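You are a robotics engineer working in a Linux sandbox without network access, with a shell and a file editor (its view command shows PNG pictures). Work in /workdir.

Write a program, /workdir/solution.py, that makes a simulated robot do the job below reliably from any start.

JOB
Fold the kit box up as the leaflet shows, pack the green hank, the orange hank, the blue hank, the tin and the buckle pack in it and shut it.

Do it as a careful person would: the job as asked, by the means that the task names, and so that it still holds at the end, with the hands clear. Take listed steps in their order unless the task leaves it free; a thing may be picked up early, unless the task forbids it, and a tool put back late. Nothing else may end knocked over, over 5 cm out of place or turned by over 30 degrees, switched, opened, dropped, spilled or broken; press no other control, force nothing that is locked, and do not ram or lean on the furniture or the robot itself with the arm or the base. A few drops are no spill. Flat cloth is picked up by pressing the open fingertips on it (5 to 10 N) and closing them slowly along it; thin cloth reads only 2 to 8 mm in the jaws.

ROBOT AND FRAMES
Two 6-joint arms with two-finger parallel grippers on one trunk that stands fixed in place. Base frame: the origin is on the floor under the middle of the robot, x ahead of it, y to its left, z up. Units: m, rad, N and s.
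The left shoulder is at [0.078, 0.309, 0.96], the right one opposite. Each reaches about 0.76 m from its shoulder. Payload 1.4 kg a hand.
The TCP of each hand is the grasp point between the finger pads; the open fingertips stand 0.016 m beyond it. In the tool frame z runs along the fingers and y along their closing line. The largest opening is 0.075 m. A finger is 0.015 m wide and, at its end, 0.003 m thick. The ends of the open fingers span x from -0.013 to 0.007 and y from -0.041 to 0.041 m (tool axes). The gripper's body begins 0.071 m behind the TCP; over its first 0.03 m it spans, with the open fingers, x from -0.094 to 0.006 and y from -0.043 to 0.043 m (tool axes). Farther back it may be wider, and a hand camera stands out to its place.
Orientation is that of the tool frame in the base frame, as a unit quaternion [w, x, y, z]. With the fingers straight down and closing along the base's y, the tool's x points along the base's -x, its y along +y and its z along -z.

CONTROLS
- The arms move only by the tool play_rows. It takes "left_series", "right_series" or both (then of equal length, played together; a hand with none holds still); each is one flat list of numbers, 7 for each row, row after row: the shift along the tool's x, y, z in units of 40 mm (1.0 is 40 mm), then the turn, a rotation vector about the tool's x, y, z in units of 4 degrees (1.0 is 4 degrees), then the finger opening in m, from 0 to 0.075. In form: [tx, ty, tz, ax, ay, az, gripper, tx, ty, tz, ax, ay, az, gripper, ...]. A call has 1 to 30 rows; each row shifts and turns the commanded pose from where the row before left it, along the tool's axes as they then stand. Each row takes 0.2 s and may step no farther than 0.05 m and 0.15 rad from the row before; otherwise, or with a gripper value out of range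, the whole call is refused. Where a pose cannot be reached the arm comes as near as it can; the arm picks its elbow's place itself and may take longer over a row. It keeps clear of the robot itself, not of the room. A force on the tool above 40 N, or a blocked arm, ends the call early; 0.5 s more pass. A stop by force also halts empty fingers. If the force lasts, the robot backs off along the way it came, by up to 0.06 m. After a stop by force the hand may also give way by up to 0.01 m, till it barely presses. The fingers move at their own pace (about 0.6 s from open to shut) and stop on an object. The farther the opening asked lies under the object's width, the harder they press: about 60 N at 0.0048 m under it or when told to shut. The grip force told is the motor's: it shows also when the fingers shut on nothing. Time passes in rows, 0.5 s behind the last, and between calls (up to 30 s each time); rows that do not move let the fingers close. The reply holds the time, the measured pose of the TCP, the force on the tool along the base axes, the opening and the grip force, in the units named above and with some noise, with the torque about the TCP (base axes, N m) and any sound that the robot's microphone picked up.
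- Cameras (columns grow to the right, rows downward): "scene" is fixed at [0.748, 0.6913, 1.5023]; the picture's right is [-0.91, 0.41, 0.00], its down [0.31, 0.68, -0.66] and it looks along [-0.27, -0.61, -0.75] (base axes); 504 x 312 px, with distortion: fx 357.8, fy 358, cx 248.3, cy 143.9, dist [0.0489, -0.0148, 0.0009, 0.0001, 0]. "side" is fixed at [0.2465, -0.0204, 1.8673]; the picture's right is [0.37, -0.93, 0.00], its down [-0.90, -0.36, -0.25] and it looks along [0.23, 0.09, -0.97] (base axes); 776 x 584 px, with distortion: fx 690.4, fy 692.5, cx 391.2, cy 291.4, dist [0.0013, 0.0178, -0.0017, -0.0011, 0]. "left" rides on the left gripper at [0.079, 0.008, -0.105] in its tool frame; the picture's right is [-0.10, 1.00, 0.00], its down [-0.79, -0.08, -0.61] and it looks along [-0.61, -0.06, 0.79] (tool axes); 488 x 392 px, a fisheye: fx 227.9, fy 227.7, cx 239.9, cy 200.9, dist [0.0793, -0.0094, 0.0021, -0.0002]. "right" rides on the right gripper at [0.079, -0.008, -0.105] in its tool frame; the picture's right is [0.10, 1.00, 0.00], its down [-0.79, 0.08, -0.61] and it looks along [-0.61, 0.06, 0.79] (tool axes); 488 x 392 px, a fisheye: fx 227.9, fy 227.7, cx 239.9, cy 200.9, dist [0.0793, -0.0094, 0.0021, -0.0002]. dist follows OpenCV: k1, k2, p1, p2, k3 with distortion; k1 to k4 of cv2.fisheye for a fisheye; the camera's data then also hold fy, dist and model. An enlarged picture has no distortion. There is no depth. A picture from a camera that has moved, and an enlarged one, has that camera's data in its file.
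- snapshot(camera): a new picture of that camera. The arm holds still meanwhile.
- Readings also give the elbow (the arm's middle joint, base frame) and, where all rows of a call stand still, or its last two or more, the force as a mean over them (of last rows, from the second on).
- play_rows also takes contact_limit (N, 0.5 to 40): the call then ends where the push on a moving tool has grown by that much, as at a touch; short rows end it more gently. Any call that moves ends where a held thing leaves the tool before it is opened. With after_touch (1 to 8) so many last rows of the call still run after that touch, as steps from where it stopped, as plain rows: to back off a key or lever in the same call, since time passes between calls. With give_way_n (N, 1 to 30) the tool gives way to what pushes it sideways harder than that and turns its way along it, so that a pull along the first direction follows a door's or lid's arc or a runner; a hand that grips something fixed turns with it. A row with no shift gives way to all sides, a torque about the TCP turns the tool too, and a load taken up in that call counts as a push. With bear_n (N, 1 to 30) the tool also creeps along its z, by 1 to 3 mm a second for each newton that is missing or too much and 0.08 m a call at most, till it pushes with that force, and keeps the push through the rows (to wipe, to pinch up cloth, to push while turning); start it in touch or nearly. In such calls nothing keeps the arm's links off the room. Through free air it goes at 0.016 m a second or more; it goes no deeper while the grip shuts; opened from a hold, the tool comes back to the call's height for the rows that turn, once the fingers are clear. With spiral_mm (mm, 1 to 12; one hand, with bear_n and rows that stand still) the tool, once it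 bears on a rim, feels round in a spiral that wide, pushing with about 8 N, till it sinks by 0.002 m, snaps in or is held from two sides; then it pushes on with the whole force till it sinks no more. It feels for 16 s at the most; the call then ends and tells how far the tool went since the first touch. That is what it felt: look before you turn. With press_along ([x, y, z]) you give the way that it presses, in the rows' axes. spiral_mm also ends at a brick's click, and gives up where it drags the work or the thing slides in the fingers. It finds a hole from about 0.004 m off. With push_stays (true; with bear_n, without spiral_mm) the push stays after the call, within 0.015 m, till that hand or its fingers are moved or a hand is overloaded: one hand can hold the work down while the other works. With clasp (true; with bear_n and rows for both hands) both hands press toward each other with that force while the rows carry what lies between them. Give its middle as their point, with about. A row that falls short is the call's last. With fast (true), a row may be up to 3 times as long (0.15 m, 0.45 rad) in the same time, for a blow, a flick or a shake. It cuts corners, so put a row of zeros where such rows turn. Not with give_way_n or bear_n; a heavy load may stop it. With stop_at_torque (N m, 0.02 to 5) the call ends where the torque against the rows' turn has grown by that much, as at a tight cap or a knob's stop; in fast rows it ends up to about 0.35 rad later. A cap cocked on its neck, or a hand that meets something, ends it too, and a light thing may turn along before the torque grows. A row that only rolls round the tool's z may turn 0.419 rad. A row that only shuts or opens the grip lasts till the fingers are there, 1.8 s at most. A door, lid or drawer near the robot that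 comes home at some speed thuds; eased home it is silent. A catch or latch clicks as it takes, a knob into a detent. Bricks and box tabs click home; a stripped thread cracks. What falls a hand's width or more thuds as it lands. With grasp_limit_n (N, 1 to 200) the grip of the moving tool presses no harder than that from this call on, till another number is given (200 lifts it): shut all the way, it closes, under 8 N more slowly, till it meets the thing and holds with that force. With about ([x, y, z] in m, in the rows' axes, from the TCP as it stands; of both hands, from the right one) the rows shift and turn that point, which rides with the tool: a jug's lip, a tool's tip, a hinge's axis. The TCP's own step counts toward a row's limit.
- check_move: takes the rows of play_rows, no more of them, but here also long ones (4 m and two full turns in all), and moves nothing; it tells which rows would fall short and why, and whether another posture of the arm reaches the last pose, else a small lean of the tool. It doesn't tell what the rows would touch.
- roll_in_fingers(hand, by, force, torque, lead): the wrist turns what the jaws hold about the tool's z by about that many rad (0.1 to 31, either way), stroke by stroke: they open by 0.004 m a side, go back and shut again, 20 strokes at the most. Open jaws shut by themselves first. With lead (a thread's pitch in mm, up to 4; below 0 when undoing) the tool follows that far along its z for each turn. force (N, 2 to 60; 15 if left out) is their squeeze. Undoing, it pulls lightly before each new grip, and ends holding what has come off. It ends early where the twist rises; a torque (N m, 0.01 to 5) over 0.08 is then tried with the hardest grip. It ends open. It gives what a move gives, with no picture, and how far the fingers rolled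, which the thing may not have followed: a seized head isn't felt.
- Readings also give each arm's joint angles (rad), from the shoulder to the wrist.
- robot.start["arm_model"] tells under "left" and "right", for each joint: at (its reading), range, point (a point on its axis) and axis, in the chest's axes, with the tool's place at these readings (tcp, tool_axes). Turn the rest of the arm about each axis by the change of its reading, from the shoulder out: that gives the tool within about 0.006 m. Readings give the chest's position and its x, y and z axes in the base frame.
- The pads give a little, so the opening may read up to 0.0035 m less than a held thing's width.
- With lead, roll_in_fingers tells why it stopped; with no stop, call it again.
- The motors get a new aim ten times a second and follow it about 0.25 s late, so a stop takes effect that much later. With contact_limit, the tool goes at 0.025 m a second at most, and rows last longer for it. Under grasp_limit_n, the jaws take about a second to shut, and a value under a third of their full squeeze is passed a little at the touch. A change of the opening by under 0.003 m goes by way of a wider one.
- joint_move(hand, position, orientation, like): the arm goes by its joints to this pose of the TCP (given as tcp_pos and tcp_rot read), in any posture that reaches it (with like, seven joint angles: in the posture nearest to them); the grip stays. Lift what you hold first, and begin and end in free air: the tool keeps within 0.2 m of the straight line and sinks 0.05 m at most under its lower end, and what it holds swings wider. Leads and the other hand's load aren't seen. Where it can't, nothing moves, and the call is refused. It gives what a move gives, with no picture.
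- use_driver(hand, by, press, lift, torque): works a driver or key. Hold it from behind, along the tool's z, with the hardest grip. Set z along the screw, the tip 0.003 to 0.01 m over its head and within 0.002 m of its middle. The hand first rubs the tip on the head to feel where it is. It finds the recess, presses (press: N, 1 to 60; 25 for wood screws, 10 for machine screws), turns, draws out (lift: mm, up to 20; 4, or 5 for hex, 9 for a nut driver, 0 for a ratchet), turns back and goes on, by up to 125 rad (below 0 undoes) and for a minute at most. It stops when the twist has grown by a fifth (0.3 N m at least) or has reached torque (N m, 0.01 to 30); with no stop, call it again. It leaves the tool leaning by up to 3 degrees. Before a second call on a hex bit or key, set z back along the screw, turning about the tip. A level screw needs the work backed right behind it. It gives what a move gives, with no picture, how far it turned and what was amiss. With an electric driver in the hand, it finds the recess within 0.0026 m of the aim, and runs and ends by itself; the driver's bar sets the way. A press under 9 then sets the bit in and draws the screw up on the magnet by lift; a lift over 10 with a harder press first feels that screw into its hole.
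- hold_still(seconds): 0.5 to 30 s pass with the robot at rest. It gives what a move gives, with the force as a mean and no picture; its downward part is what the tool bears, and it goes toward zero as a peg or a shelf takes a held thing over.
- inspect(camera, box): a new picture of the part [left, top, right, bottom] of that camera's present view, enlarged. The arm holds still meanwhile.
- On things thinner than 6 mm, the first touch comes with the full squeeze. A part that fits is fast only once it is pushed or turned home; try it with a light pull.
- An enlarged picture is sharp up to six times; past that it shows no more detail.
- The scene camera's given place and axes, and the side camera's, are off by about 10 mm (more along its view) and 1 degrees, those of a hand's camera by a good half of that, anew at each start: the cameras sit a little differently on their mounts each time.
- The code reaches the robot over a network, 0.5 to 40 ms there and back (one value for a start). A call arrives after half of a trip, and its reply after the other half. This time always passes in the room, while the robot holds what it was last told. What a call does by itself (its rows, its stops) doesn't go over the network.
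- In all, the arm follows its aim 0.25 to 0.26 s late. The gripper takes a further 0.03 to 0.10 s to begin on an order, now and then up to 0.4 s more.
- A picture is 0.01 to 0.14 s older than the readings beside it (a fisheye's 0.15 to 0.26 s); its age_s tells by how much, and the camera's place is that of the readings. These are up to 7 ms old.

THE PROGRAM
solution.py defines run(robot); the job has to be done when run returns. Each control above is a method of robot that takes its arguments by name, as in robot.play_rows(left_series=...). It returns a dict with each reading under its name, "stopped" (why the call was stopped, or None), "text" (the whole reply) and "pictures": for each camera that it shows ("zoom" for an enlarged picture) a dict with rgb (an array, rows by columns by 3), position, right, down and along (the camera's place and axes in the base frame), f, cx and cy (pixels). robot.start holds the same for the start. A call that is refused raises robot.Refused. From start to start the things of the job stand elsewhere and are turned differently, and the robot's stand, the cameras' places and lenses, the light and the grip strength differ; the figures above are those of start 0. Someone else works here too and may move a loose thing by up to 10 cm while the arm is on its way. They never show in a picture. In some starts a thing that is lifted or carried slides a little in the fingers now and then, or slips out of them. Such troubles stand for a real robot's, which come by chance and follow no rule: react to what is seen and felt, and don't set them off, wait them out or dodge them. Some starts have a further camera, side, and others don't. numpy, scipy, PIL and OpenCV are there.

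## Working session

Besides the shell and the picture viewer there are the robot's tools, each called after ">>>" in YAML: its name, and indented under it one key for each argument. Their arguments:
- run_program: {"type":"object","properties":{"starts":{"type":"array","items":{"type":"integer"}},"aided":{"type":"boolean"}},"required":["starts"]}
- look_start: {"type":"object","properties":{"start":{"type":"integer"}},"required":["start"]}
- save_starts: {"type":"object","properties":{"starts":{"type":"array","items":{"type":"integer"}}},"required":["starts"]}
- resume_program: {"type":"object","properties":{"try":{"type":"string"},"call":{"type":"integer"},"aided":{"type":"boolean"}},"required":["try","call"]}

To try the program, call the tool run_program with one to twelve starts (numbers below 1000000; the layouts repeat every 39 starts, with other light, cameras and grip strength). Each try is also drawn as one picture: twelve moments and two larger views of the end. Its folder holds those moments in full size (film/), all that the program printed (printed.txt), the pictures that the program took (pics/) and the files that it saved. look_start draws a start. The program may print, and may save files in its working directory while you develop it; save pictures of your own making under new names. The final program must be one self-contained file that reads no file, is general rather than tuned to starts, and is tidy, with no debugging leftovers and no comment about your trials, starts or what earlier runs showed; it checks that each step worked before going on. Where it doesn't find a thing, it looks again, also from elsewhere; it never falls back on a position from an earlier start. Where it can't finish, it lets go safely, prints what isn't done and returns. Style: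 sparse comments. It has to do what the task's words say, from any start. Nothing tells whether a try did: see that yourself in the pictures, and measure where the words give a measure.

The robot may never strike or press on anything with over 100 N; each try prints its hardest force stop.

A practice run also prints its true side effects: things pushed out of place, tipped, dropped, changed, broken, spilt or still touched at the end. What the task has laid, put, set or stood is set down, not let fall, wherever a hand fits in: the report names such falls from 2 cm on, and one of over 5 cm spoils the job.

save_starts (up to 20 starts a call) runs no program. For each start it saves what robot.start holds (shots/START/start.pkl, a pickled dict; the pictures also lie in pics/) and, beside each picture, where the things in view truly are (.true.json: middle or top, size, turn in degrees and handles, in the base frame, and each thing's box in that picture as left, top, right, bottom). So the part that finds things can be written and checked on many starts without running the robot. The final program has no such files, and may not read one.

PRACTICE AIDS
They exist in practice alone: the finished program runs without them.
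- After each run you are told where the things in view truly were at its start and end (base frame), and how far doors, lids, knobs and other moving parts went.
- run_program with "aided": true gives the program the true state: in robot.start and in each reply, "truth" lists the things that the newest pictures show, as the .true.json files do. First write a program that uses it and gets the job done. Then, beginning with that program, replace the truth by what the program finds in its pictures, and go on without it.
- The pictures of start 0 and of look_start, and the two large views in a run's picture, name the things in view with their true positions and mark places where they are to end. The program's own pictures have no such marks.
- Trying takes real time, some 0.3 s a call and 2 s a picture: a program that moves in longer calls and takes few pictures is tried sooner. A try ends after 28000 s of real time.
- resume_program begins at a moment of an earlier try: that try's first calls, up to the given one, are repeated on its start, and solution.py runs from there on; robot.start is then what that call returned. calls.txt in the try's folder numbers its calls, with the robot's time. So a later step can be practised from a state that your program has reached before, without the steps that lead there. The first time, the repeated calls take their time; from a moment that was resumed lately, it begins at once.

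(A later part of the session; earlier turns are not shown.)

>>> run_program:
  starts: [243,249,250,252,253,254,255,256]
  aided: true

```text
start 243: the program ran to its end; ended at 702 s after 523 calls; force stops 0; side effects: none; picture: runs/105_start243/film.png
truly, at the start (base frame, m): kit box middle [0.47, -0.099, 0.741], turned -16.0 degrees; green hank middle [0.543, -0.424, 0.75], turned 61.0 degrees; kit box inside top [0.471, -0.098, 0.743], turned -16.0 degrees; orange hank middle [0.391, -0.457, 0.75], turned 7.0 degrees; blue hank middle [0.444, 0.323, 0.75], turned 86.0 degrees; tin middle [0.627, -0.296, 0.749], turned -49.0 degrees; buckle pack middle [0.378, 0.235, 0.749], turned 14.0 degrees; kit box inner wall middle [0.423, -0.26, 0.741], turned to -0.0 degrees (shut 90.0, open 0.0); kit box wall top middle [0.432, -0.232, 0.741], turned to -0.0 degrees (shut 90.0, open 0.0); kit box left front ear middle [0.317, -0.167, 0.741], turned to -0.0 degrees (shut 90.0, open 0.0); kit box front wall middle [0.44, -0.203, 0.741], turned to -0.0 degrees (shut 90.0, open 0.0); kit box left back ear middle [0.378, 0.04, 0.741], turned to 0.0 degrees (shut 90.0, open 0.0); kit box left side middle [0.347, -0.063, 0.741], turned to 0.0 degrees (shut 90.0, open 0.0); kit box right front ear middle [0.563, -0.239, 0.741], turned to -0.0 degrees (shut 90.0, open 0.0); kit box left lid wing middle [0.418, 0.14, 0.741], turned to 0.0 degrees (shut 90.0, open 0.0); kit box right side middle [0.593, -0.135, 0.741], turned to 0.0 degrees (shut 90.0, open 0.0)
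truly, at the end (base frame, m): kit box middle [0.407, -0.098, 0.741], turned 2.0 degrees; green hank middle [0.335, -0.096, 0.753], turned 92.0 degrees; kit box inside top [0.407, -0.096, 0.743], turned 2.0 degrees; orange hank middle [0.369, -0.099, 0.753], turned 96.0 degrees; blue hank middle [0.409, -0.097, 0.753], turned 95.0 degrees; tin middle [0.463, -0.127, 0.752], turned 43.0 degrees; buckle pack middle [0.452, -0.059, 0.752], turned -88.0 degrees; kit box wall top middle [0.41, -0.176, 0.795], turned to 85.8 degrees (shut 90.0, open 0.0); kit box left front ear middle [0.338, -0.18, 0.768], turned to 89.6 degrees (shut 90.0, open 0.0); kit box front wall middle [0.41, -0.18, 0.768], turned to 89.5 degrees (shut 90.0, open 0.0); kit box inner wall middle [0.41, -0.173, 0.769], turned to 93.4 degrees (shut 90.0, open 0.0); kit box lid flap middle [0.41, -0.168, 0.766], turned to 85.1 degrees (shut 90.0, open 0.0); cord end fuser plug middle [0.38, 0.553, 0.83], turned 180.0 degrees; kit box left side middle [0.305, -0.102, 0.768], turned to 89.7 degrees (shut 90.0, open 0.0); kit box lid middle [0.406, -0.091, 0.791], turned to 94.7 degrees (shut 90.0, open 0.0); kit box left lid wing middle [0.31, -0.098, 0.771], turned to 90.5 degrees (shut 90.0, open 0.0)
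truly, parts that move: kit box inner wall turns from 90 (shut) to 0 (open) degrees: -0 at the start, -0 to 123.4 on the way, 93.4 at the end; kit box wall top turns from 90 (shut) to 0 (open) degrees: -0 at the start, -0 to 87.2 on the way, 85.8 at the end; kit box left front ear turns from 90 (shut) to 0 (open) degrees: -0 at the start, -68.4 to 172 on the way, 89.6 at the end; kit box front wall turns from 90 (shut) to 0 (open) degrees: -0 at the start, -2.4 to 90.6 on the way, 89.5 at the end; kit box left back ear turns from 90 (shut) to 0 (open) degrees: 0 at the start, -68.4 to 172 on the way, 89.7 at the end; kit box left side turns from 90 (shut) to 0 (open) degrees: 0 at the start, 0 to 158 on the way, 89.7 at the end; kit box right front ear turns from 90 (shut) to 0 (open) degrees: -0 at the start, -27.9 to 172 on the way, 89.6 at the end; kit box left lid wing turns from 90 (shut) to 0 (open) degrees: 0 at the start, 0 to 172 on the way, 90.5 at the end

start 249: the program ran to its end; ended at 733 s after 535 calls; force stops 1, the hardest at 40 N; side effects: none; picture: runs/105_start249/film.png
truly, at the start (base frame, m): kit box middle [0.386, -0.069, 0.741], turned -8.0 degrees; green hank middle [0.378, -0.354, 0.75], turned -147.0 degrees; kit box inside top [0.387, -0.067, 0.743], turned -8.0 degrees; orange hank middle [0.309, -0.483, 0.75], turned 143.0 degrees; blue hank middle [0.309, 0.308, 0.75], turned 72.0 degrees; tin middle [0.546, -0.293, 0.749], turned -154.0 degrees; buckle pack middle [0.474, 0.356, 0.749], turned 1.0 degrees; kit box wall top middle [0.368, -0.205, 0.741], turned to -0.0 degrees (shut 90.0, open 0.0); kit box inner wall middle [0.364, -0.235, 0.741], turned to -0.0 degrees (shut 90.0, open 0.0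); kit box front wall middle [0.372, -0.176, 0.741], turned to -0.0 degrees (shut 90.0, open 0.0); kit box left back ear middle [0.274, 0.055, 0.741], turned to 0.0 degrees (shut 90.0, open 0.0); kit box left lid wing middle [0.299, 0.16, 0.741], turned to 0.0 degrees (shut 90.0, open 0.0); kit box back wall middle [0.401, 0.039, 0.741], turned to -0.0 degrees (shut 90.0, open 0.0); kit box left front ear middle [0.245, -0.158, 0.741], turned to -0.0 degrees (shut 90.0, open 0.0); kit box lid middle [0.415, 0.141, 0.741], turned to 0.0 degrees (shut 90.0, open 0.0); kit box left side middle [0.259, -0.051, 0.741], turned to 0.0 degrees (shut 90.0, open 0.0)
truly, at the end (base frame, m): kit box middle [0.407, -0.072, 0.741], turned -1.0 degrees; green hank middle [0.34, -0.067, 0.753], turned -94.0 degrees; kit box inside top [0.407, -0.07, 0.743], turned -1.0 degrees; orange hank middle [0.369, -0.071, 0.753], turned -91.0 degrees; blue hank middle [0.405, -0.072, 0.753], turned -100.0 degrees; tin middle [0.46, -0.096, 0.752], turned -66.0 degrees; buckle pack middle [0.458, -0.045, 0.752], turned -91.0 degrees; kit box wall top middle [0.406, -0.151, 0.795], turned to 86.9 degrees (shut 90.0, open 0.0); kit box left front ear middle [0.333, -0.149, 0.768], turned to 89.6 degrees (shut 90.0, open 0.0); kit box front wall middle [0.406, -0.154, 0.768], turned to 89.5 degrees (shut 90.0, open 0.0); kit box inner wall middle [0.406, -0.147, 0.769], turned to 92.3 degrees (shut 90.0, open 0.0); kit box lid flap middle [0.406, -0.142, 0.766], turned to 85.1 degrees (shut 90.0, open 0.0); cord end fuser plug middle [0.28, 0.553, 0.83], turned 180.0 degrees; kit box left side middle [0.306, -0.07, 0.768], turned to 89.7 degrees (shut 90.0, open 0.0); kit box lid middle [0.407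, -0.065, 0.791], turned to 94.7 degrees (shut 90.0, open 0.0); kit box left lid wing middle [0.311, -0.066, 0.771], turned to 90.8 degrees (shut 90.0, open 0.0)
truly, parts that move: kit box wall top turns from 90 (shut) to 0 (open) degrees: -0 at the start, -0 to 88.6 on the way, 86.9 at the end; kit box inner wall turns from 90 (shut) to 0 (open) degrees: -0 at the start, -0 to 123.8 on the way, 92.3 at the end; kit box front wall turns from 90 (shut) to 0 (open) degrees: -0 at the start, -1.9 to 90.6 on the way, 89.5 at the end; kit box left back ear turns from 90 (shut) to 0 (open) degrees: 0 at the start, -75.2 to 172 on the way, 89.7 at the end; kit box left lid wing turns from 90 (shut) to 0 (open) degrees: 0 at the start, 0 to 172 on the way, 90.8 at the end; kit box back wall turns from 90 (shut) to 0 (open) degrees: -0 at the start, -2 to 90.6 on the way, 87.8 at the end; kit box left front ear turns from 90 (shut) to 0 (open) degrees: -0 at the start, -75.2 to 172 on the way, 89.6 at the end; kit box lid turns from 90 (shut) to 0 (open) degrees: 0 at the start, -14.9 to 94.7 on the way, 94.7 at the end

start 250: the program ran to its end; ended at 755 s after 530 calls; force stops 1, the hardest at 40 N; side effects: none; picture: runs/105_start250/film.png
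truly, at the start (base frame, m): kit box middle [0.4, -0.119, 0.741], turned 26.0 degrees; green hank middle [0.548, -0.423, 0.75], turned -46.0 degrees; kit box inside top [0.399, -0.117, 0.743], turned 26.0 degrees; orange hank middle [0.348, -0.423, 0.75], turned -165.0 degrees; blue hank middle [0.463, 0.297, 0.75], turned -166.0 degrees; tin middle [0.445, -0.402, 0.749], turned -69.0 degrees; buckle pack middle [0.489, 0.215, 0.749], turned -47.0 degrees; cord end fuser plug middle [0.33, 0.553, 0.83], turned 180.0 degrees; kit box left front ear middle [0.333, -0.272, 0.741], turned to -0.0 degrees (shut 90.0, open 0.0); kit box left side middle [0.285, -0.176, 0.741], turned to 0.0 degrees (shut 90.0, open 0.0); kit box front wall middle [0.448, -0.216, 0.741], turned to -0.0 degrees (shut 90.0, open 0.0); kit box wall top middle [0.461, -0.243, 0.741], turned to -0.0 degrees (shut 90.0, open 0.0); kit box inner wall middle [0.474, -0.269, 0.741], turned to -0.0 degrees (shut 90.0, open 0.0); kit box left back ear middle [0.238, -0.079, 0.741], turned to 0.0 degrees (shut 90.0, open 0.0); cord end fuser cord middle [0.329, 0.641, 0.76]; kit box lid flap middle [0.263, 0.159, 0.741], turned to 0.0 degrees (shut 90.0, open 0.0)
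truly, at the end (base frame, m): kit box middle [0.397, -0.119, 0.741], turned 5.0 degrees; green hank middle [0.329, -0.122, 0.753], turned 95.0 degrees; kit box inside top [0.397, -0.118, 0.743], turned 5.0 degrees; orange hank middle [0.365, -0.114, 0.753], turned -81.0 degrees; blue hank middle [0.398, -0.109, 0.753], turned 90.0 degrees; tin middle [0.454, -0.136, 0.752], turned -3.0 degrees; buckle pack middle [0.445, -0.086, 0.752], turned -86.0 degrees; kit box wall top middle [0.404, -0.197, 0.795], turned to 86.1 degrees (shut 90.0, open 0.0); kit box left front ear middle [0.332, -0.204, 0.768], turned to 89.6 degrees (shut 90.0, open 0.0); kit box front wall middle [0.404, -0.201, 0.768], turned to 89.5 degrees (shut 90.0, open 0.0); kit box inner wall middle [0.404, -0.194, 0.769], turned to 93.1 degrees (shut 90.0, open 0.0); kit box lid flap middle [0.403, -0.189, 0.766], turned to 85.1 degrees (shut 90.0, open 0.0); cord end fuser plug middle [0.33, 0.553, 0.83], turned 180.0 degrees; kit box left side middle [0.296, -0.128, 0.768], turned to 89.7 degrees (shut 90.0, open 0.0); kit box left lid wing middle [0.3, -0.124, 0.771], turned to 89.8 degrees (shut 90.0, open 0.0); kit box lid middle [0.396, -0.112, 0.791], turned to 94.7 degrees (shut 90.0, open 0.0)
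truly, parts that move: kit box left front ear turns from 90 (shut) to 0 (open) degrees: -0 at the start, -68.7 to 172 on the way, 89.6 at the end; kit box left side turns from 90 (shut) to 0 (open) degrees: 0 at the start, 0 to 158 on the way, 89.7 at the end; kit box front wall turns from 90 (shut) to 0 (open) degrees: -0 at the start, -2 to 90.6 on the way, 89.5 at the end; kit box wall top turns from 90 (shut) to 0 (open) degrees: -0 at the start, -0 to 87.9 on the way, 86.1 at the end; kit box inner wall turns from 90 (shut) to 0 (open) degrees: -0 at the start, -0 to 123.4 on the way, 93.1 at the end; kit box left back ear turns from 90 (shut) to 0 (open) degrees: 0 at the start, -68.7 to 172 on the way, 89.6 at the end; kit box lid flap turns from 90 (shut) to 0 (open) degrees: 0 at the start, 0 to 123.2 on the way, 85.1 at the end; kit box right lid wing turns from 90 (shut) to 0 (open) degrees: 0 at the start, 0 to 172 on the way, 95 at the end

start 252: the program ran to its end; ended at 783 s after 565 calls; force stops 0; side effects: none; picture: runs/105_start252/film.png
truly, at the start (base frame, m): kit box middle [0.473, -0.064, 0.741], turned -26.0 degrees; green hank middle [0.657, -0.342, 0.75], turned -140.0 degrees; kit box inside top [0.474, -0.062, 0.743], turned -26.0 degrees; orange hank middle [0.524, -0.341, 0.75], turned 86.0 degrees; blue hank middle [0.382, 0.307, 0.75], turned 166.0 degrees; tin middle [0.461, -0.333, 0.749], turned -96.0 degrees; buckle pack middle [0.534, 0.377, 0.749], turned 147.0 degrees; kit box left back ear middle [0.406, 0.09, 0.741], turned to 0.0 degrees (shut 90.0, open 0.0); kit box left side middle [0.358, -0.006, 0.741], turned to 0.0 degrees (shut 90.0, open 0.0); kit box left front ear middle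 [0.311, -0.103, 0.741], turned to -0.0 degrees (shut 90.0, open 0.0); kit box left lid wing middle [0.463, 0.181, 0.741], turned to 0.0 degrees (shut 90.0, open 0.0); kit box wall top middle [0.412, -0.187, 0.741], turned to -0.0 degrees (shut 90.0, open 0.0); kit box inner wall middle [0.399, -0.214, 0.741], turned to -0.0 degrees (shut 90.0, open 0.0); kit box front wall middle [0.425, -0.16, 0.741], turned to -0.0 degrees (shut 90.0, open 0.0); kit box back wall middle [0.521, 0.033, 0.741], turned to -0.0 degrees (shut 90.0, open 0.0); kit box lid middle [0.567, 0.126, 0.741], turned to 0.0 degrees (shut 90.0, open 0.0)
truly, at the end (base frame, m): kit box middle [0.426, -0.084, 0.741], turned 2.0 degrees; green hank middle [0.357, -0.091, 0.753], turned -85.0 degrees; kit box inside top [0.426, -0.083, 0.743], turned 2.0 degrees; orange hank middle [0.389, -0.08, 0.753], turned 96.0 degrees; blue hank middle [0.418, -0.08, 0.753], turned 93.0 degrees; tin middle [0.48, -0.107, 0.752], turned -36.0 degrees; buckle pack middle [0.471, -0.054, 0.752], turned 95.0 degrees; kit box wall top middle [0.429, -0.163, 0.795], turned to 86.7 degrees (shut 90.0, open 0.0); kit box left front ear middle [0.357, -0.165, 0.768], turned to 89.6 degrees (shut 90.0, open 0.0); kit box front wall middle [0.429, -0.166, 0.768], turned to 89.5 degrees (shut 90.0, open 0.0); kit box inner wall middle [0.429, -0.159, 0.769], turned to 92.5 degrees (shut 90.0, open 0.0); kit box lid flap middle [0.429, -0.155, 0.766], turned to 85.2 degrees (shut 90.0, open 0.0); kit box left side middle [0.325, -0.088, 0.768], turned to 89.9 degrees (shut 90.0, open 0.0); kit box left lid wing middle [0.329, -0.083, 0.771], turned to 90.5 degrees (shut 90.0, open 0.0); kit box lid middle [0.426, -0.077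, 0.791], turned to 94.6 degrees (shut 90.0, open 0.0); cord end fuser plug middle [0.38, 0.603, 0.83], turned 180.0 degrees
truly, parts that move: kit box left back ear turns from 90 (shut) to 0 (open) degrees: 0 at the start, -23.3 to 172 on the way, 90.5 at the end; kit box left side turns from 90 (shut) to 0 (open) degrees: 0 at the start, 0 to 146.3 on the way, 89.9 at the end; kit box left front ear turns from 90 (shut) to 0 (open) degrees: -0 at the start, -23.1 to 172 on the way, 89.6 at the end; kit box left lid wing turns from 90 (shut) to 0 (open) degrees: 0 at the start, 0 to 172 on the way, 90.5 at the end; kit box wall top turns from 90 (shut) to 0 (open) degrees: -0 at the start, -0 to 87.9 on the way, 86.7 at the end; kit box inner wall turns from 90 (shut) to 0 (open) degrees: -0 at the start, -0.1 to 123 on the way, 92.5 at the end; kit box front wall turns from 90 (shut) to 0 (open) degrees: -0 at the start, -2 to 90.6 on the way, 89.5 at the end; kit box back wall turns from 90 (shut) to 0 (open) degrees: -0 at the start, -0.1 to 90.6 on the way, 87.9 at the end

start 253: the program ran to its end; ended at 811 s after 625 calls; force stops 0; side effects: none; picture: runs/105_start253/film.png
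truly, at the start (base frame, m): kit box middle [0.396, -0.032, 0.741], turned -20.0 degrees; green hank middle [0.255, -0.312, 0.75], turned -61.0 degrees; kit box inside top [0.397, -0.03, 0.743], turned -20.0 degrees; orange hank middle [0.386, -0.33, 0.75], turned -59.0 degrees; blue hank middle [0.388, 0.376, 0.75], turned 176.0 degrees; tin middle [0.502, -0.368, 0.749], turned 22.0 degrees; buckle pack middle [0.301, 0.311, 0.749], turned -38.0 degrees; kit box left back ear middle [0.313, 0.113, 0.741], turned to 0.0 degrees (shut 90.0, open 0.0); kit box inner wall middle [0.339, -0.189, 0.741], turned to -0.0 degrees (shut 90.0, open 0.0); kit box wall top middle [0.349, -0.162, 0.741], turned to -0.0 degrees (shut 90.0, open 0.0); kit box left side middle [0.276, 0.012, 0.741], turned to 0.0 degrees (shut 90.0, open 0.0); kit box front wall middle [0.359, -0.133, 0.741], turned to -0.0 degrees (shut 90.0, open 0.0); kit box back wall middle [0.433, 0.07, 0.741], turned to -0.0 degrees (shut 90.0, open 0.0); kit box left lid wing middle [0.36, 0.21, 0.741], turned to 0.0 degrees (shut 90.0, open 0.0); kit box right front ear middle [0.48, -0.177, 0.741], turned to -0.0 degrees (shut 90.0, open 0.0); kit box left front ear middle [0.239, -0.089, 0.741], turned to -0.0 degrees (shut 90.0, open 0.0)
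truly, at the end (base frame, m): kit box middle [0.415, -0.055, 0.741], turned -1.0 degrees; green hank middle [0.344, -0.057, 0.753], turned 93.0 degrees; kit box inside top [0.415, -0.054, 0.743], turned -1.0 degrees; orange hank middle [0.381, -0.054, 0.753], turned 94.0 degrees; blue hank middle [0.42, -0.049, 0.753], turned 84.0 degrees; tin middle [0.467, -0.076, 0.752], turned 79.0 degrees; buckle pack middle [0.465, -0.024, 0.752], turned 71.0 degrees; kit box wall top middle [0.414, -0.134, 0.795], turned to 80.3 degrees (shut 90.0, open 0.0); kit box left front ear middle [0.342, -0.133, 0.768], turned to 89.6 degrees (shut 90.0, open 0.0); kit box front wall middle [0.414, -0.137, 0.768], turned to 89.5 degrees (shut 90.0, open 0.0); cord end fuser plug middle [0.28, 0.553, 0.83], turned 180.0 degrees; kit box inner wall middle [0.414, -0.13, 0.77], turned to 98.8 degrees (shut 90.0, open 0.0); kit box lid flap middle [0.414, -0.126, 0.766], turned to 85.2 degrees (shut 90.0, open 0.0); kit box lid middle [0.415, -0.048, 0.791], turned to 94.6 degrees (shut 90.0, open 0.0); kit box left side middle [0.314, -0.054, 0.768], turned to 89.7 degrees (shut 90.0, open 0.0); kit box left lid wing middle [0.319, -0.05, 0.771], turned to 91.3 degrees (shut 90.0, open 0.0)
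truly, parts that move: kit box left back ear turns from 90 (shut) to 0 (open) degrees: 0 at the start, -48.4 to 172 on the way, 90.1 at the end; kit box inner wall turns from 90 (shut) to 0 (open) degrees: -0 at the start, -0 to 123.5 on the way, 98.8 at the end; kit box wall top turns from 90 (shut) to 0 (open) degrees: -0 at the start, -0 to 82.1 on the way, 80.3 at the end; kit box left side turns from 90 (shut) to 0 (open) degrees: 0 at the start, 0 to 152.3 on the way, 89.7 at the end; kit box front wall turns from 90 (shut) to 0 (open) degrees: -0 at the start, -2 to 90.6 on the way, 89.5 at the end; kit box back wall turns from 90 (shut) to 0 (open) degrees: -0 at the start, -1.3 to 90.6 on the way, 87.8 at the end; kit box left lid wing turns from 90 (shut) to 0 (open) degrees: 0 at the start, 0 to 172 on the way, 91.3 at the end; kit box right front ear turns from 90 (shut) to 0 (open) degrees: -0 at the start, -25.3 to 172 on the way, 89.6 at the end

start 254: the program ran to its end; ended at 741 s after 546 calls; force stops 2, the hardest at 40 N; side effects: none; picture: runs/105_start254/film.png
truly, at the start (base frame, m): kit box middle [0.45, 0.006, 0.741], turned 27.0 degrees; green hank middle [0.388, -0.248, 0.75], turned 111.0 degrees; kit box inside top [0.449, 0.007, 0.743], turned 27.0 degrees; orange hank middle [0.413, -0.368, 0.75], turned 125.0 degrees; blue hank middle [0.474, 0.437, 0.75], turned 51.0 degrees; tin middle [0.52, -0.329, 0.749], turned -40.0 degrees; buckle pack middle [0.624, 0.397, 0.749], turned -2.0 degrees; cord end fuser plug middle [0.38, 0.653, 0.83], turned 180.0 degrees; kit box left side middle [0.336, -0.052, 0.741], turned to 0.0 degrees (shut 90.0, open 0.0); kit box lid flap middle [0.31, 0.282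, 0.741], turned to 0.0 degrees (shut 90.0, open 0.0); charging pad plug middle [0.1, 0.653, 0.83], turned 180.0 degrees; kit box left front ear middle [0.384, -0.148, 0.741], turned to -0.0 degrees (shut 90.0, open 0.0); kit box left back ear middle [0.287, 0.044, 0.741], turned to 0.0 degrees (shut 90.0, open 0.0); kit box left lid wing middle [0.248, 0.144, 0.741], turned to 0.0 degrees (shut 90.0, open 0.0); kit box lid middle [0.355, 0.194, 0.741], turned to -0.0 degrees (shut 90.0, open 0.0); kit box front wall middle [0.499, -0.091, 0.741], turned to -0.0 degrees (shut 90.0, open 0.0)
truly, at the end (base frame, m): kit box middle [0.409, -0.042, 0.741], turned 3.0 degrees; green hank middle [0.338, -0.043, 0.753], turned -93.0 degrees; kit box inside top [0.408, -0.04, 0.743], turned 3.0 degrees; orange hank middle [0.373, -0.048, 0.753], turned -84.0 degrees; blue hank middle [0.408, -0.036, 0.753], turned -95.0 degrees; tin middle [0.462, -0.066, 0.752], turned 52.0 degrees; buckle pack middle [0.458, -0.008, 0.752], turned -88.0 degrees; kit box wall top middle [0.412, -0.12, 0.795], turned to 86.4 degrees (shut 90.0, open 0.0); kit box left front ear middle [0.34, -0.123, 0.768], turned to 89.6 degrees (shut 90.0, open 0.0); kit box front wall middle [0.412, -0.123, 0.768], turned to 89.5 degrees (shut 90.0, open 0.0); kit box inner wall middle [0.412, -0.116, 0.769], turned to 92.8 degrees (shut 90.0, open 0.0); kit box lid flap middle [0.412, -0.112, 0.766], turned to 85.1 degrees (shut 90.0, open 0.0); kit box left side middle [0.307, -0.046, 0.768], turned to 89.7 degrees (shut 90.0, open 0.0); kit box left lid wing middle [0.312, -0.042, 0.771], turned to 90.3 degrees (shut 90.0, open 0.0); kit box lid middle [0.408, -0.035, 0.791], turned to 94.7 degrees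 (shut 90.0, open 0.0); kit box left back ear middle [0.333, 0.033, 0.768], turned to 89.7 degrees (shut 90.0, open 0.0)
truly, parts that move: kit box left side turns from 90 (shut) to 0 (open) degrees: 0 at the start, 0 to 161.8 on the way, 89.7 at the end; kit box lid flap turns from 90 (shut) to 0 (open) degrees: 0 at the start, 0 to 114.9 on the way, 85.1 at the end; kit box left front ear turns from 90 (shut) to 0 (open) degrees: -0 at the start, -75.9 to 172 on the way, 89.6 at the end; kit box left back ear turns from 90 (shut) to 0 (open) degrees: 0 at the start, -76.2 to 172 on the way, 89.7 at the end; kit box left lid wing turns from 90 (shut) to 0 (open) degrees: 0 at the start, 0 to 172 on the way, 90.3 at the end; kit box lid turns from 90 (shut) to 0 (open) degrees: -0 at the start, -7.4 to 94.7 on the way, 94.7 at the end; kit box front wall turns from 90 (shut) to 0 (open) degrees: -0 at the start, -2.1 to 90.7 on the way, 89.5 at the end; kit box right lid wing turns from 90 (shut) to 0 (open) degrees: 0 at the start, 0 to 172 on the way, 94.8 at the end

start 255: the program ran to its end; ended at 696 s after 531 calls; force stops 0; side effects: none; picture: runs/105_start255/film.png
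truly, at the start (base frame, m): kit box middle [0.457, -0.035, 0.741], turned -8.0 degrees; green hank middle [0.39, -0.312, 0.75], turned 38.0 degrees; kit box inside top [0.457, -0.033, 0.743], turned -8.0 degrees; orange hank middle [0.287, -0.316, 0.75], turned 91.0 degrees; blue hank middle [0.333, 0.336, 0.75], turned -161.0 degrees; tin middle [0.431, -0.454, 0.749], turned -134.0 degrees; buckle pack middle [0.642, 0.279, 0.749], turned 135.0 degrees; kit box left back ear middle [0.345, 0.09, 0.741], turned to 0.0 degrees (shut 90.0, open 0.0); kit box left side middle [0.33, -0.017, 0.741], turned to 0.0 degrees (shut 90.0, open 0.0); kit box left lid wing middle [0.37, 0.194, 0.741], turned to 0.0 degrees (shut 90.0, open 0.0); kit box left front ear middle [0.315, -0.123, 0.741], turned to -0.0 degrees (shut 90.0, open 0.0); kit box inner wall middle [0.434, -0.201, 0.741], turned to -0.0 degrees (shut 90.0, open 0.0); kit box back wall middle [0.472, 0.073, 0.741], turned to -0.0 degrees (shut 90.0, open 0.0); kit box wall top middle [0.438, -0.171, 0.741], turned to -0.0 degrees (shut 90.0, open 0.0); kit box front wall middle [0.442, -0.142, 0.741], turned to -0.0 degrees (shut 90.0, open 0.0); kit box lid middle [0.486, 0.175, 0.741], turned to 0.0 degrees (shut 90.0, open 0.0)
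truly, at the end (base frame, m): kit box middle [0.429, -0.062, 0.741], turned -4.0 degrees; green hank middle [0.36, -0.054, 0.753], turned 85.0 degrees; kit box inside top [0.429, -0.06, 0.743], turned -4.0 degrees; orange hank middle [0.392, -0.06, 0.753], turned 92.0 degrees; blue hank middle [0.429, -0.052, 0.753], turned 86.0 degrees; tin middle [0.476, -0.095, 0.752], turned 40.0 degrees; buckle pack middle [0.481, -0.035, 0.752], turned 86.0 degrees; kit box wall top middle [0.423, -0.14, 0.795], turned to 86.2 degrees (shut 90.0, open 0.0); kit box left front ear middle [0.351, -0.135, 0.768], turned to 89.6 degrees (shut 90.0, open 0.0); kit box front wall middle [0.422, -0.144, 0.768], turned to 89.5 degrees (shut 90.0, open 0.0); kit box inner wall middle [0.423, -0.137, 0.769], turned to 93.0 degrees (shut 90.0, open 0.0); kit box lid flap middle [0.423, -0.132, 0.766], turned to 85.1 degrees (shut 90.0, open 0.0); cord end fuser plug middle [0.33, 0.603, 0.83], turned 180.0 degrees; kit box lid middle [0.429, -0.055, 0.791], turned to 94.7 degrees (shut 90.0, open 0.0); kit box left side middle [0.327, -0.054, 0.768], turned to 89.7 degrees (shut 90.0, open 0.0); kit box left lid wing middle [0.333, -0.05, 0.771], turned to 90.8 degrees (shut 90.0, open 0.0)
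truly, parts that move: kit box left back ear turns from 90 (shut) to 0 (open) degrees: 0 at the start, -68.4 to 172 on the way, 89.6 at the end; kit box left side turns from 90 (shut) to 0 (open) degrees: 0 at the start, 0 to 158.1 on the way, 89.7 at the end; kit box left lid wing turns from 90 (shut) to 0 (open) degrees: 0 at the start, 0 to 172 on the way, 90.8 at the end; kit box left front ear turns from 90 (shut) to 0 (open) degrees: -0 at the start, -68.5 to 172 on the way, 89.6 at the end; kit box inner wall turns from 90 (shut) to 0 (open) degrees: -0 at the start, -0 to 123.1 on the way, 93 at the end; kit box back wall turns from 90 (shut) to 0 (open) degrees: -0 at the start, -1.2 to 90.6 on the way, 87.8 at the end; kit box wall top turns from 90 (shut) to 0 (open) degrees: -0 at the start, -0 to 88.5 on the way, 86.2 at the end; kit box front wall turns from 90 (shut) to 0 (open) degrees: -0 at the start, -2.3 to 90.6 on the way, 89.5 at the end

start 256: the program ran to its end; ended at 679 s after 513 calls; force stops 2, the hardest at 40 N; side effects: none; picture: runs/105_start256/film.png
truly, at the start (base frame, m): kit box middle [0.399, -0.056, 0.741], turned 18.0 degrees; green hank middle [0.297, -0.331, 0.75], turned 141.0 degrees; kit box inside top [0.398, -0.054, 0.743], turned 18.0 degrees; orange hank middle [0.549, -0.323, 0.75], turned 26.0 degrees; blue hank middle [0.431, 0.336, 0.75], turned 78.0 degrees; tin middle [0.454, -0.368, 0.749], turned 132.0 degrees; buckle pack middle [0.535, 0.252, 0.749], turned 128.0 degrees; kit box left front ear middle [0.311, -0.198, 0.741], turned to -0.0 degrees (shut 90.0, open 0.0); cord end fuser plug middle [0.33, 0.603, 0.83], turned 180.0 degrees; kit box wall top middle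 [0.442, -0.187, 0.741], turned to -0.0 degrees (shut 90.0, open 0.0); kit box front wall middle [0.433, -0.159, 0.741], turned to -0.0 degrees (shut 90.0, open 0.0); kit box inner wall middle [0.451, -0.215, 0.741], turned to -0.0 degrees (shut 90.0, open 0.0); kit box left side middle [0.277, -0.096, 0.741], turned to 0.0 degrees (shut 90.0, open 0.0); kit box lid flap middle [0.303, 0.238, 0.741], turned to 0.0 degrees (shut 90.0, open 0.0); kit box left back ear middle [0.244, 0.006, 0.741], turned to 0.0 degrees (shut 90.0, open 0.0); cord end fuser cord middle [0.329, 0.691, 0.76]
truly, at the end (base frame, m): kit box middle [0.415, -0.074, 0.741], turned 4.0 degrees; green hank middle [0.339, -0.078, 0.753], turned -88.0 degrees; kit box inside top [0.415, -0.073, 0.743], turned 4.0 degrees; orange hank middle [0.385, -0.072, 0.753], turned 94.0 degrees; blue hank middle [0.417, -0.067, 0.753], turned 86.0 degrees; tin middle [0.467, -0.094, 0.752], turned -168.0 degrees; buckle pack middle [0.469, -0.034, 0.752], turned -174.0 degrees; kit box wall top middle [0.421, -0.153, 0.795], turned to 86.5 degrees (shut 90.0, open 0.0); kit box left front ear middle [0.348, -0.158, 0.768], turned to 89.6 degrees (shut 90.0, open 0.0); kit box front wall middle [0.421, -0.156, 0.768], turned to 89.5 degrees (shut 90.0, open 0.0); kit box inner wall middle [0.42, -0.149, 0.769], turned to 92.7 degrees (shut 90.0, open 0.0); kit box lid flap middle [0.42, -0.144, 0.766], turned to 85.1 degrees (shut 90.0, open 0.0); kit box left side middle [0.313, -0.082, 0.768], turned to 89.7 degrees (shut 90.0, open 0.0); kit box left lid wing middle [0.318, -0.077, 0.771], turned to 91.0 degrees (shut 90.0, open 0.0); kit box lid middle [0.414, -0.067, 0.791], turned to 94.7 degrees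 (shut 90.0, open 0.0); cord end fuser plug middle [0.33, 0.603, 0.83], turned 180.0 degrees
truly, parts that move: kit box left front ear turns from 90 (shut) to 0 (open) degrees: -0 at the start, -33.1 to 172 on the way, 89.6 at the end; kit box wall top turns from 90 (shut) to 0 (open) degrees: -0 at the start, -0 to 88 on the way, 86.5 at the end; kit box front wall turns from 90 (shut) to 0 (open) degrees: -0 at the start, -2.4 to 90.8 on the way, 89.5 at the end; kit box inner wall turns from 90 (shut) to 0 (open) degrees: -0 at the start, -0 to 124.2 on the way, 92.7 at the end; kit box left side turns from 90 (shut) to 0 (open) degrees: 0 at the start, 0 to 148.2 on the way, 89.7 at the end; kit box lid flap turns from 90 (shut) to 0 (open) degrees: 0 at the start, 0 to 122.6 on the way, 85.1 at the end; kit box left back ear turns from 90 (shut) to 0 (open) degrees: 0 at the start, -33 to 172 on the way, 89.7 at the end; kit box lid turns from 90 (shut) to 0 (open) degrees: -0 at the start, -7.9 to 94.7 on the way, 94.7 at the end
```

```bash
cd /workdir; python3 dev/sm.py 105 | cut -c1-330; grep -h "TROUBLE\|GAVE\|WHY\|Trace" runs/105*/log.txt | cut -c1-170 | sort | uniq -c; for s in runs/105*; do grep "decide\|pressed" $s/log.txt | tail -2 | cut -c1-40 | tr '\n' ' '; echo; done
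```

```text
105_start243 bent[ssss]69#57 rs[pSsso]148#116 ls[sso]202#153 lfe[tw]231#177 rfe[tw]255#197 lbe[tSw]303#234 rbe[tw]335#258 lifte[oL]378#288 tray[R]399#304 lw[so]433#326 rw[sso]478#357 flap[sso]524#389 raise[U]544#403 gh[p]567#420 oh[p]586#436 bh[p]610#453 tin[p]632#470 bp[p]655#487 packe[]658#491 <ALL DONE@699> D end 702 

105_start249 bent[sss]57#48 <stop@75  row 17 (right hand):  40 N > rs[Sssoo]145#112 ls[ssoo]214#160 lfe[tw]251#188 rfe[tw]276#208 lbe[tw]314#236 rbe[tw]352#264 lifte[L]374#278 tray[R]405#297 lw[sso]448#328 <TROUBLE raise the right wing no way to reach the right wing@448> rw[Sssso]519#377 flap[so]554#400 raise[U]574#414 gh[p]598#

105_start250 bent[sss]57#48 <stop@90  row 8 (right hand):  40 N > rs[Ssso]127#98 ls[ssspSo]229#169 lfe[tw]255#189 rfe[tw]288#213 lbe[tw]319#237 rbe[tw]352#261 lifte[L]376#275 tray[R]415#298 <TROUBLE raise the left wing the robot is in its own way@444> <TROUBLE raise the left wing the robot is in its own way@444> lw[sso]480#331 r

105_start252 bent[ssss]70#57 <stop@124  row 2 (right hand): the arm was blocked> rs[SssoSo]172#129 ls[sssSo]248#182 lfe[tw]273#202 rfe[tw]299#222 lbe[tw]336#250 rbe[tw]369#276 lifte[oL]408#302 tray[R]447#325 lw[Ssso]504#364 rw[sso]548#395 flap[sso]595#427 raise[U]616#441 gh[p]642#458 oh[p]664#475 bh[p]692#494 tin[p]714#513 bp[p]

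105_start253 bent[ssssSSs]101#83 <TROUBLE raise the right side the robot is in its own way@101> rs[ppSsso]179#144 ls[sso]233#181 lfe[tw]266#207 <TROUBLE fold the right front ear in the box is not as expected@266> rfe[tw]312#247 lbe[tw]350#275 rbe[tw]406#331 lifte[L]429#345 tray[R]459#364 lw[sso]503#395 rw[ssso]559#435 flap[sso]6

105_start254 bent[ssss]68#57 rs[Ssso]136#102 <stop@157  row 10 (left hand):  40 N > ls[ssoo]213#158 lfe[tw]241#180 rfe[tw]272#204 lbe[tw]308#232 rbe[tw]339#256 lifte[L]362#270 <TROUBLE close the front wall no way to reach the front wall with both hands@362> tray[SR]408#298 lw[so]441#320 <stop@441  row 13 (left hand):  40 N > rw[

105_start255 bent[ssss]68#57 rs[Sssooo]153#118 ls[sso]205#155 lfe[tw]230#175 rfe[tw]260#199 lbe[tw]295#227 rbe[tw]326#251 lifte[L]349#265 tray[R]370#281 lw[ssso]426#321 rw[sso]469#352 flap[sso]515#384 raise[U]535#398 gh[p]560#419 oh[p]582#439 bh[p]603#456 tin[p]629#477 bp[p]651#495 packe[]654#499 <ALL DONE@693> D end 696 

105_start256 bent[sss]54#48 rs[Ssso]120#96 ls[sso]176#133 lfe[tw]199#153 rfe[tw]230#177 lbe[tw]266#205 rbe[tw]298#230 lifte[L]321#244 tray[R]351#263 <stop@360  row 13 (left hand):  40 N > lw[so]389#288 <stop@416  row 14 (left hand):  40 N > rw[ssoo]462#339 flap[ss]490#359 raise[U]511#377 gh[p]536#396 oh[p]556#413 bh[pp]579#435 t

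      1 TROUBLE close the front wall no way to reach the front wall with both hands
      1 TROUBLE fold the right front ear in the box is not as expected
      2 TROUBLE raise the left wing the robot is in its own way
      1 TROUBLE raise the right side the robot is in its own way
      1 TROUBLE raise the right wing no way to reach the right wing
      1 WHY ['stops so far: 1', 'stopped in row 2 (right hand): the arm was blocked; the commanded pose is now the measured one']
      1 WHY ['stops so far: 1, the hardest at 40 N', 'stopped in row 10 (left hand): the force on the tool passed its limit at 40 N (the readings are from after the stop); the co
      1 WHY ['stops so far: 1, the hardest at 40 N', 'stopped in row 13 (left hand): the force on the tool passed its limit at 40 N (the readings are from after the stop); the co
      1 WHY ['stops so far: 1, the hardest at 40 N', 'stopped in row 17 (right hand): the force on the tool passed its limit at 40 N (the readings are from after the stop); the c
      1 WHY ['stops so far: 1, the hardest at 40 N', 'stopped in row 8 (right hand): the force on the tool passed its limit at 40 N (the readings are from after the stop); the co
      1 WHY ['stops so far: 2, the hardest at 40 N', 'stopped in row 13 (left hand): the force on the tool passed its limit at 40 N (the readings are from after the stop); the co
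      1 WHY ['stops so far: 2, the hardest at 40 N', 'stopped in row 14 (left hand): the force on the tool passed its limit at 40 N (the readings are from after the stop); the co
691 pressed 184.0 L tip -2 55 45 | miss  decide [np.float64(2.44), np.float64(2.4 
723 pressed 181.8 L tip 1 49 46 | miss - decide [np.float64(2.65), np.float64(2.6 
743 pressed 185.1 L tip -2 55 43 | miss  decide [np.float64(2.55), np.float64(2.3 
772 pressed 183.2 L tip -3 54 45 | miss  decide [np.float64(2.49), np.float64(2.4 
800 pressed 183.0 L tip -1 53 45 | miss  decide [np.float64(2.68), np.float64(2.6 
730 pressed 182.9 L tip -3 54 45 | miss  decide [np.float64(2.55), np.float64(2.5 
686 pressed 184.3 L tip -2 52 44 | miss  decide [np.float64(2.64), np.float64(2.6 
669 pressed 182.1 L tip -0 51 46 | miss  decide [np.float64(2.56), np.float64(2.5 
```

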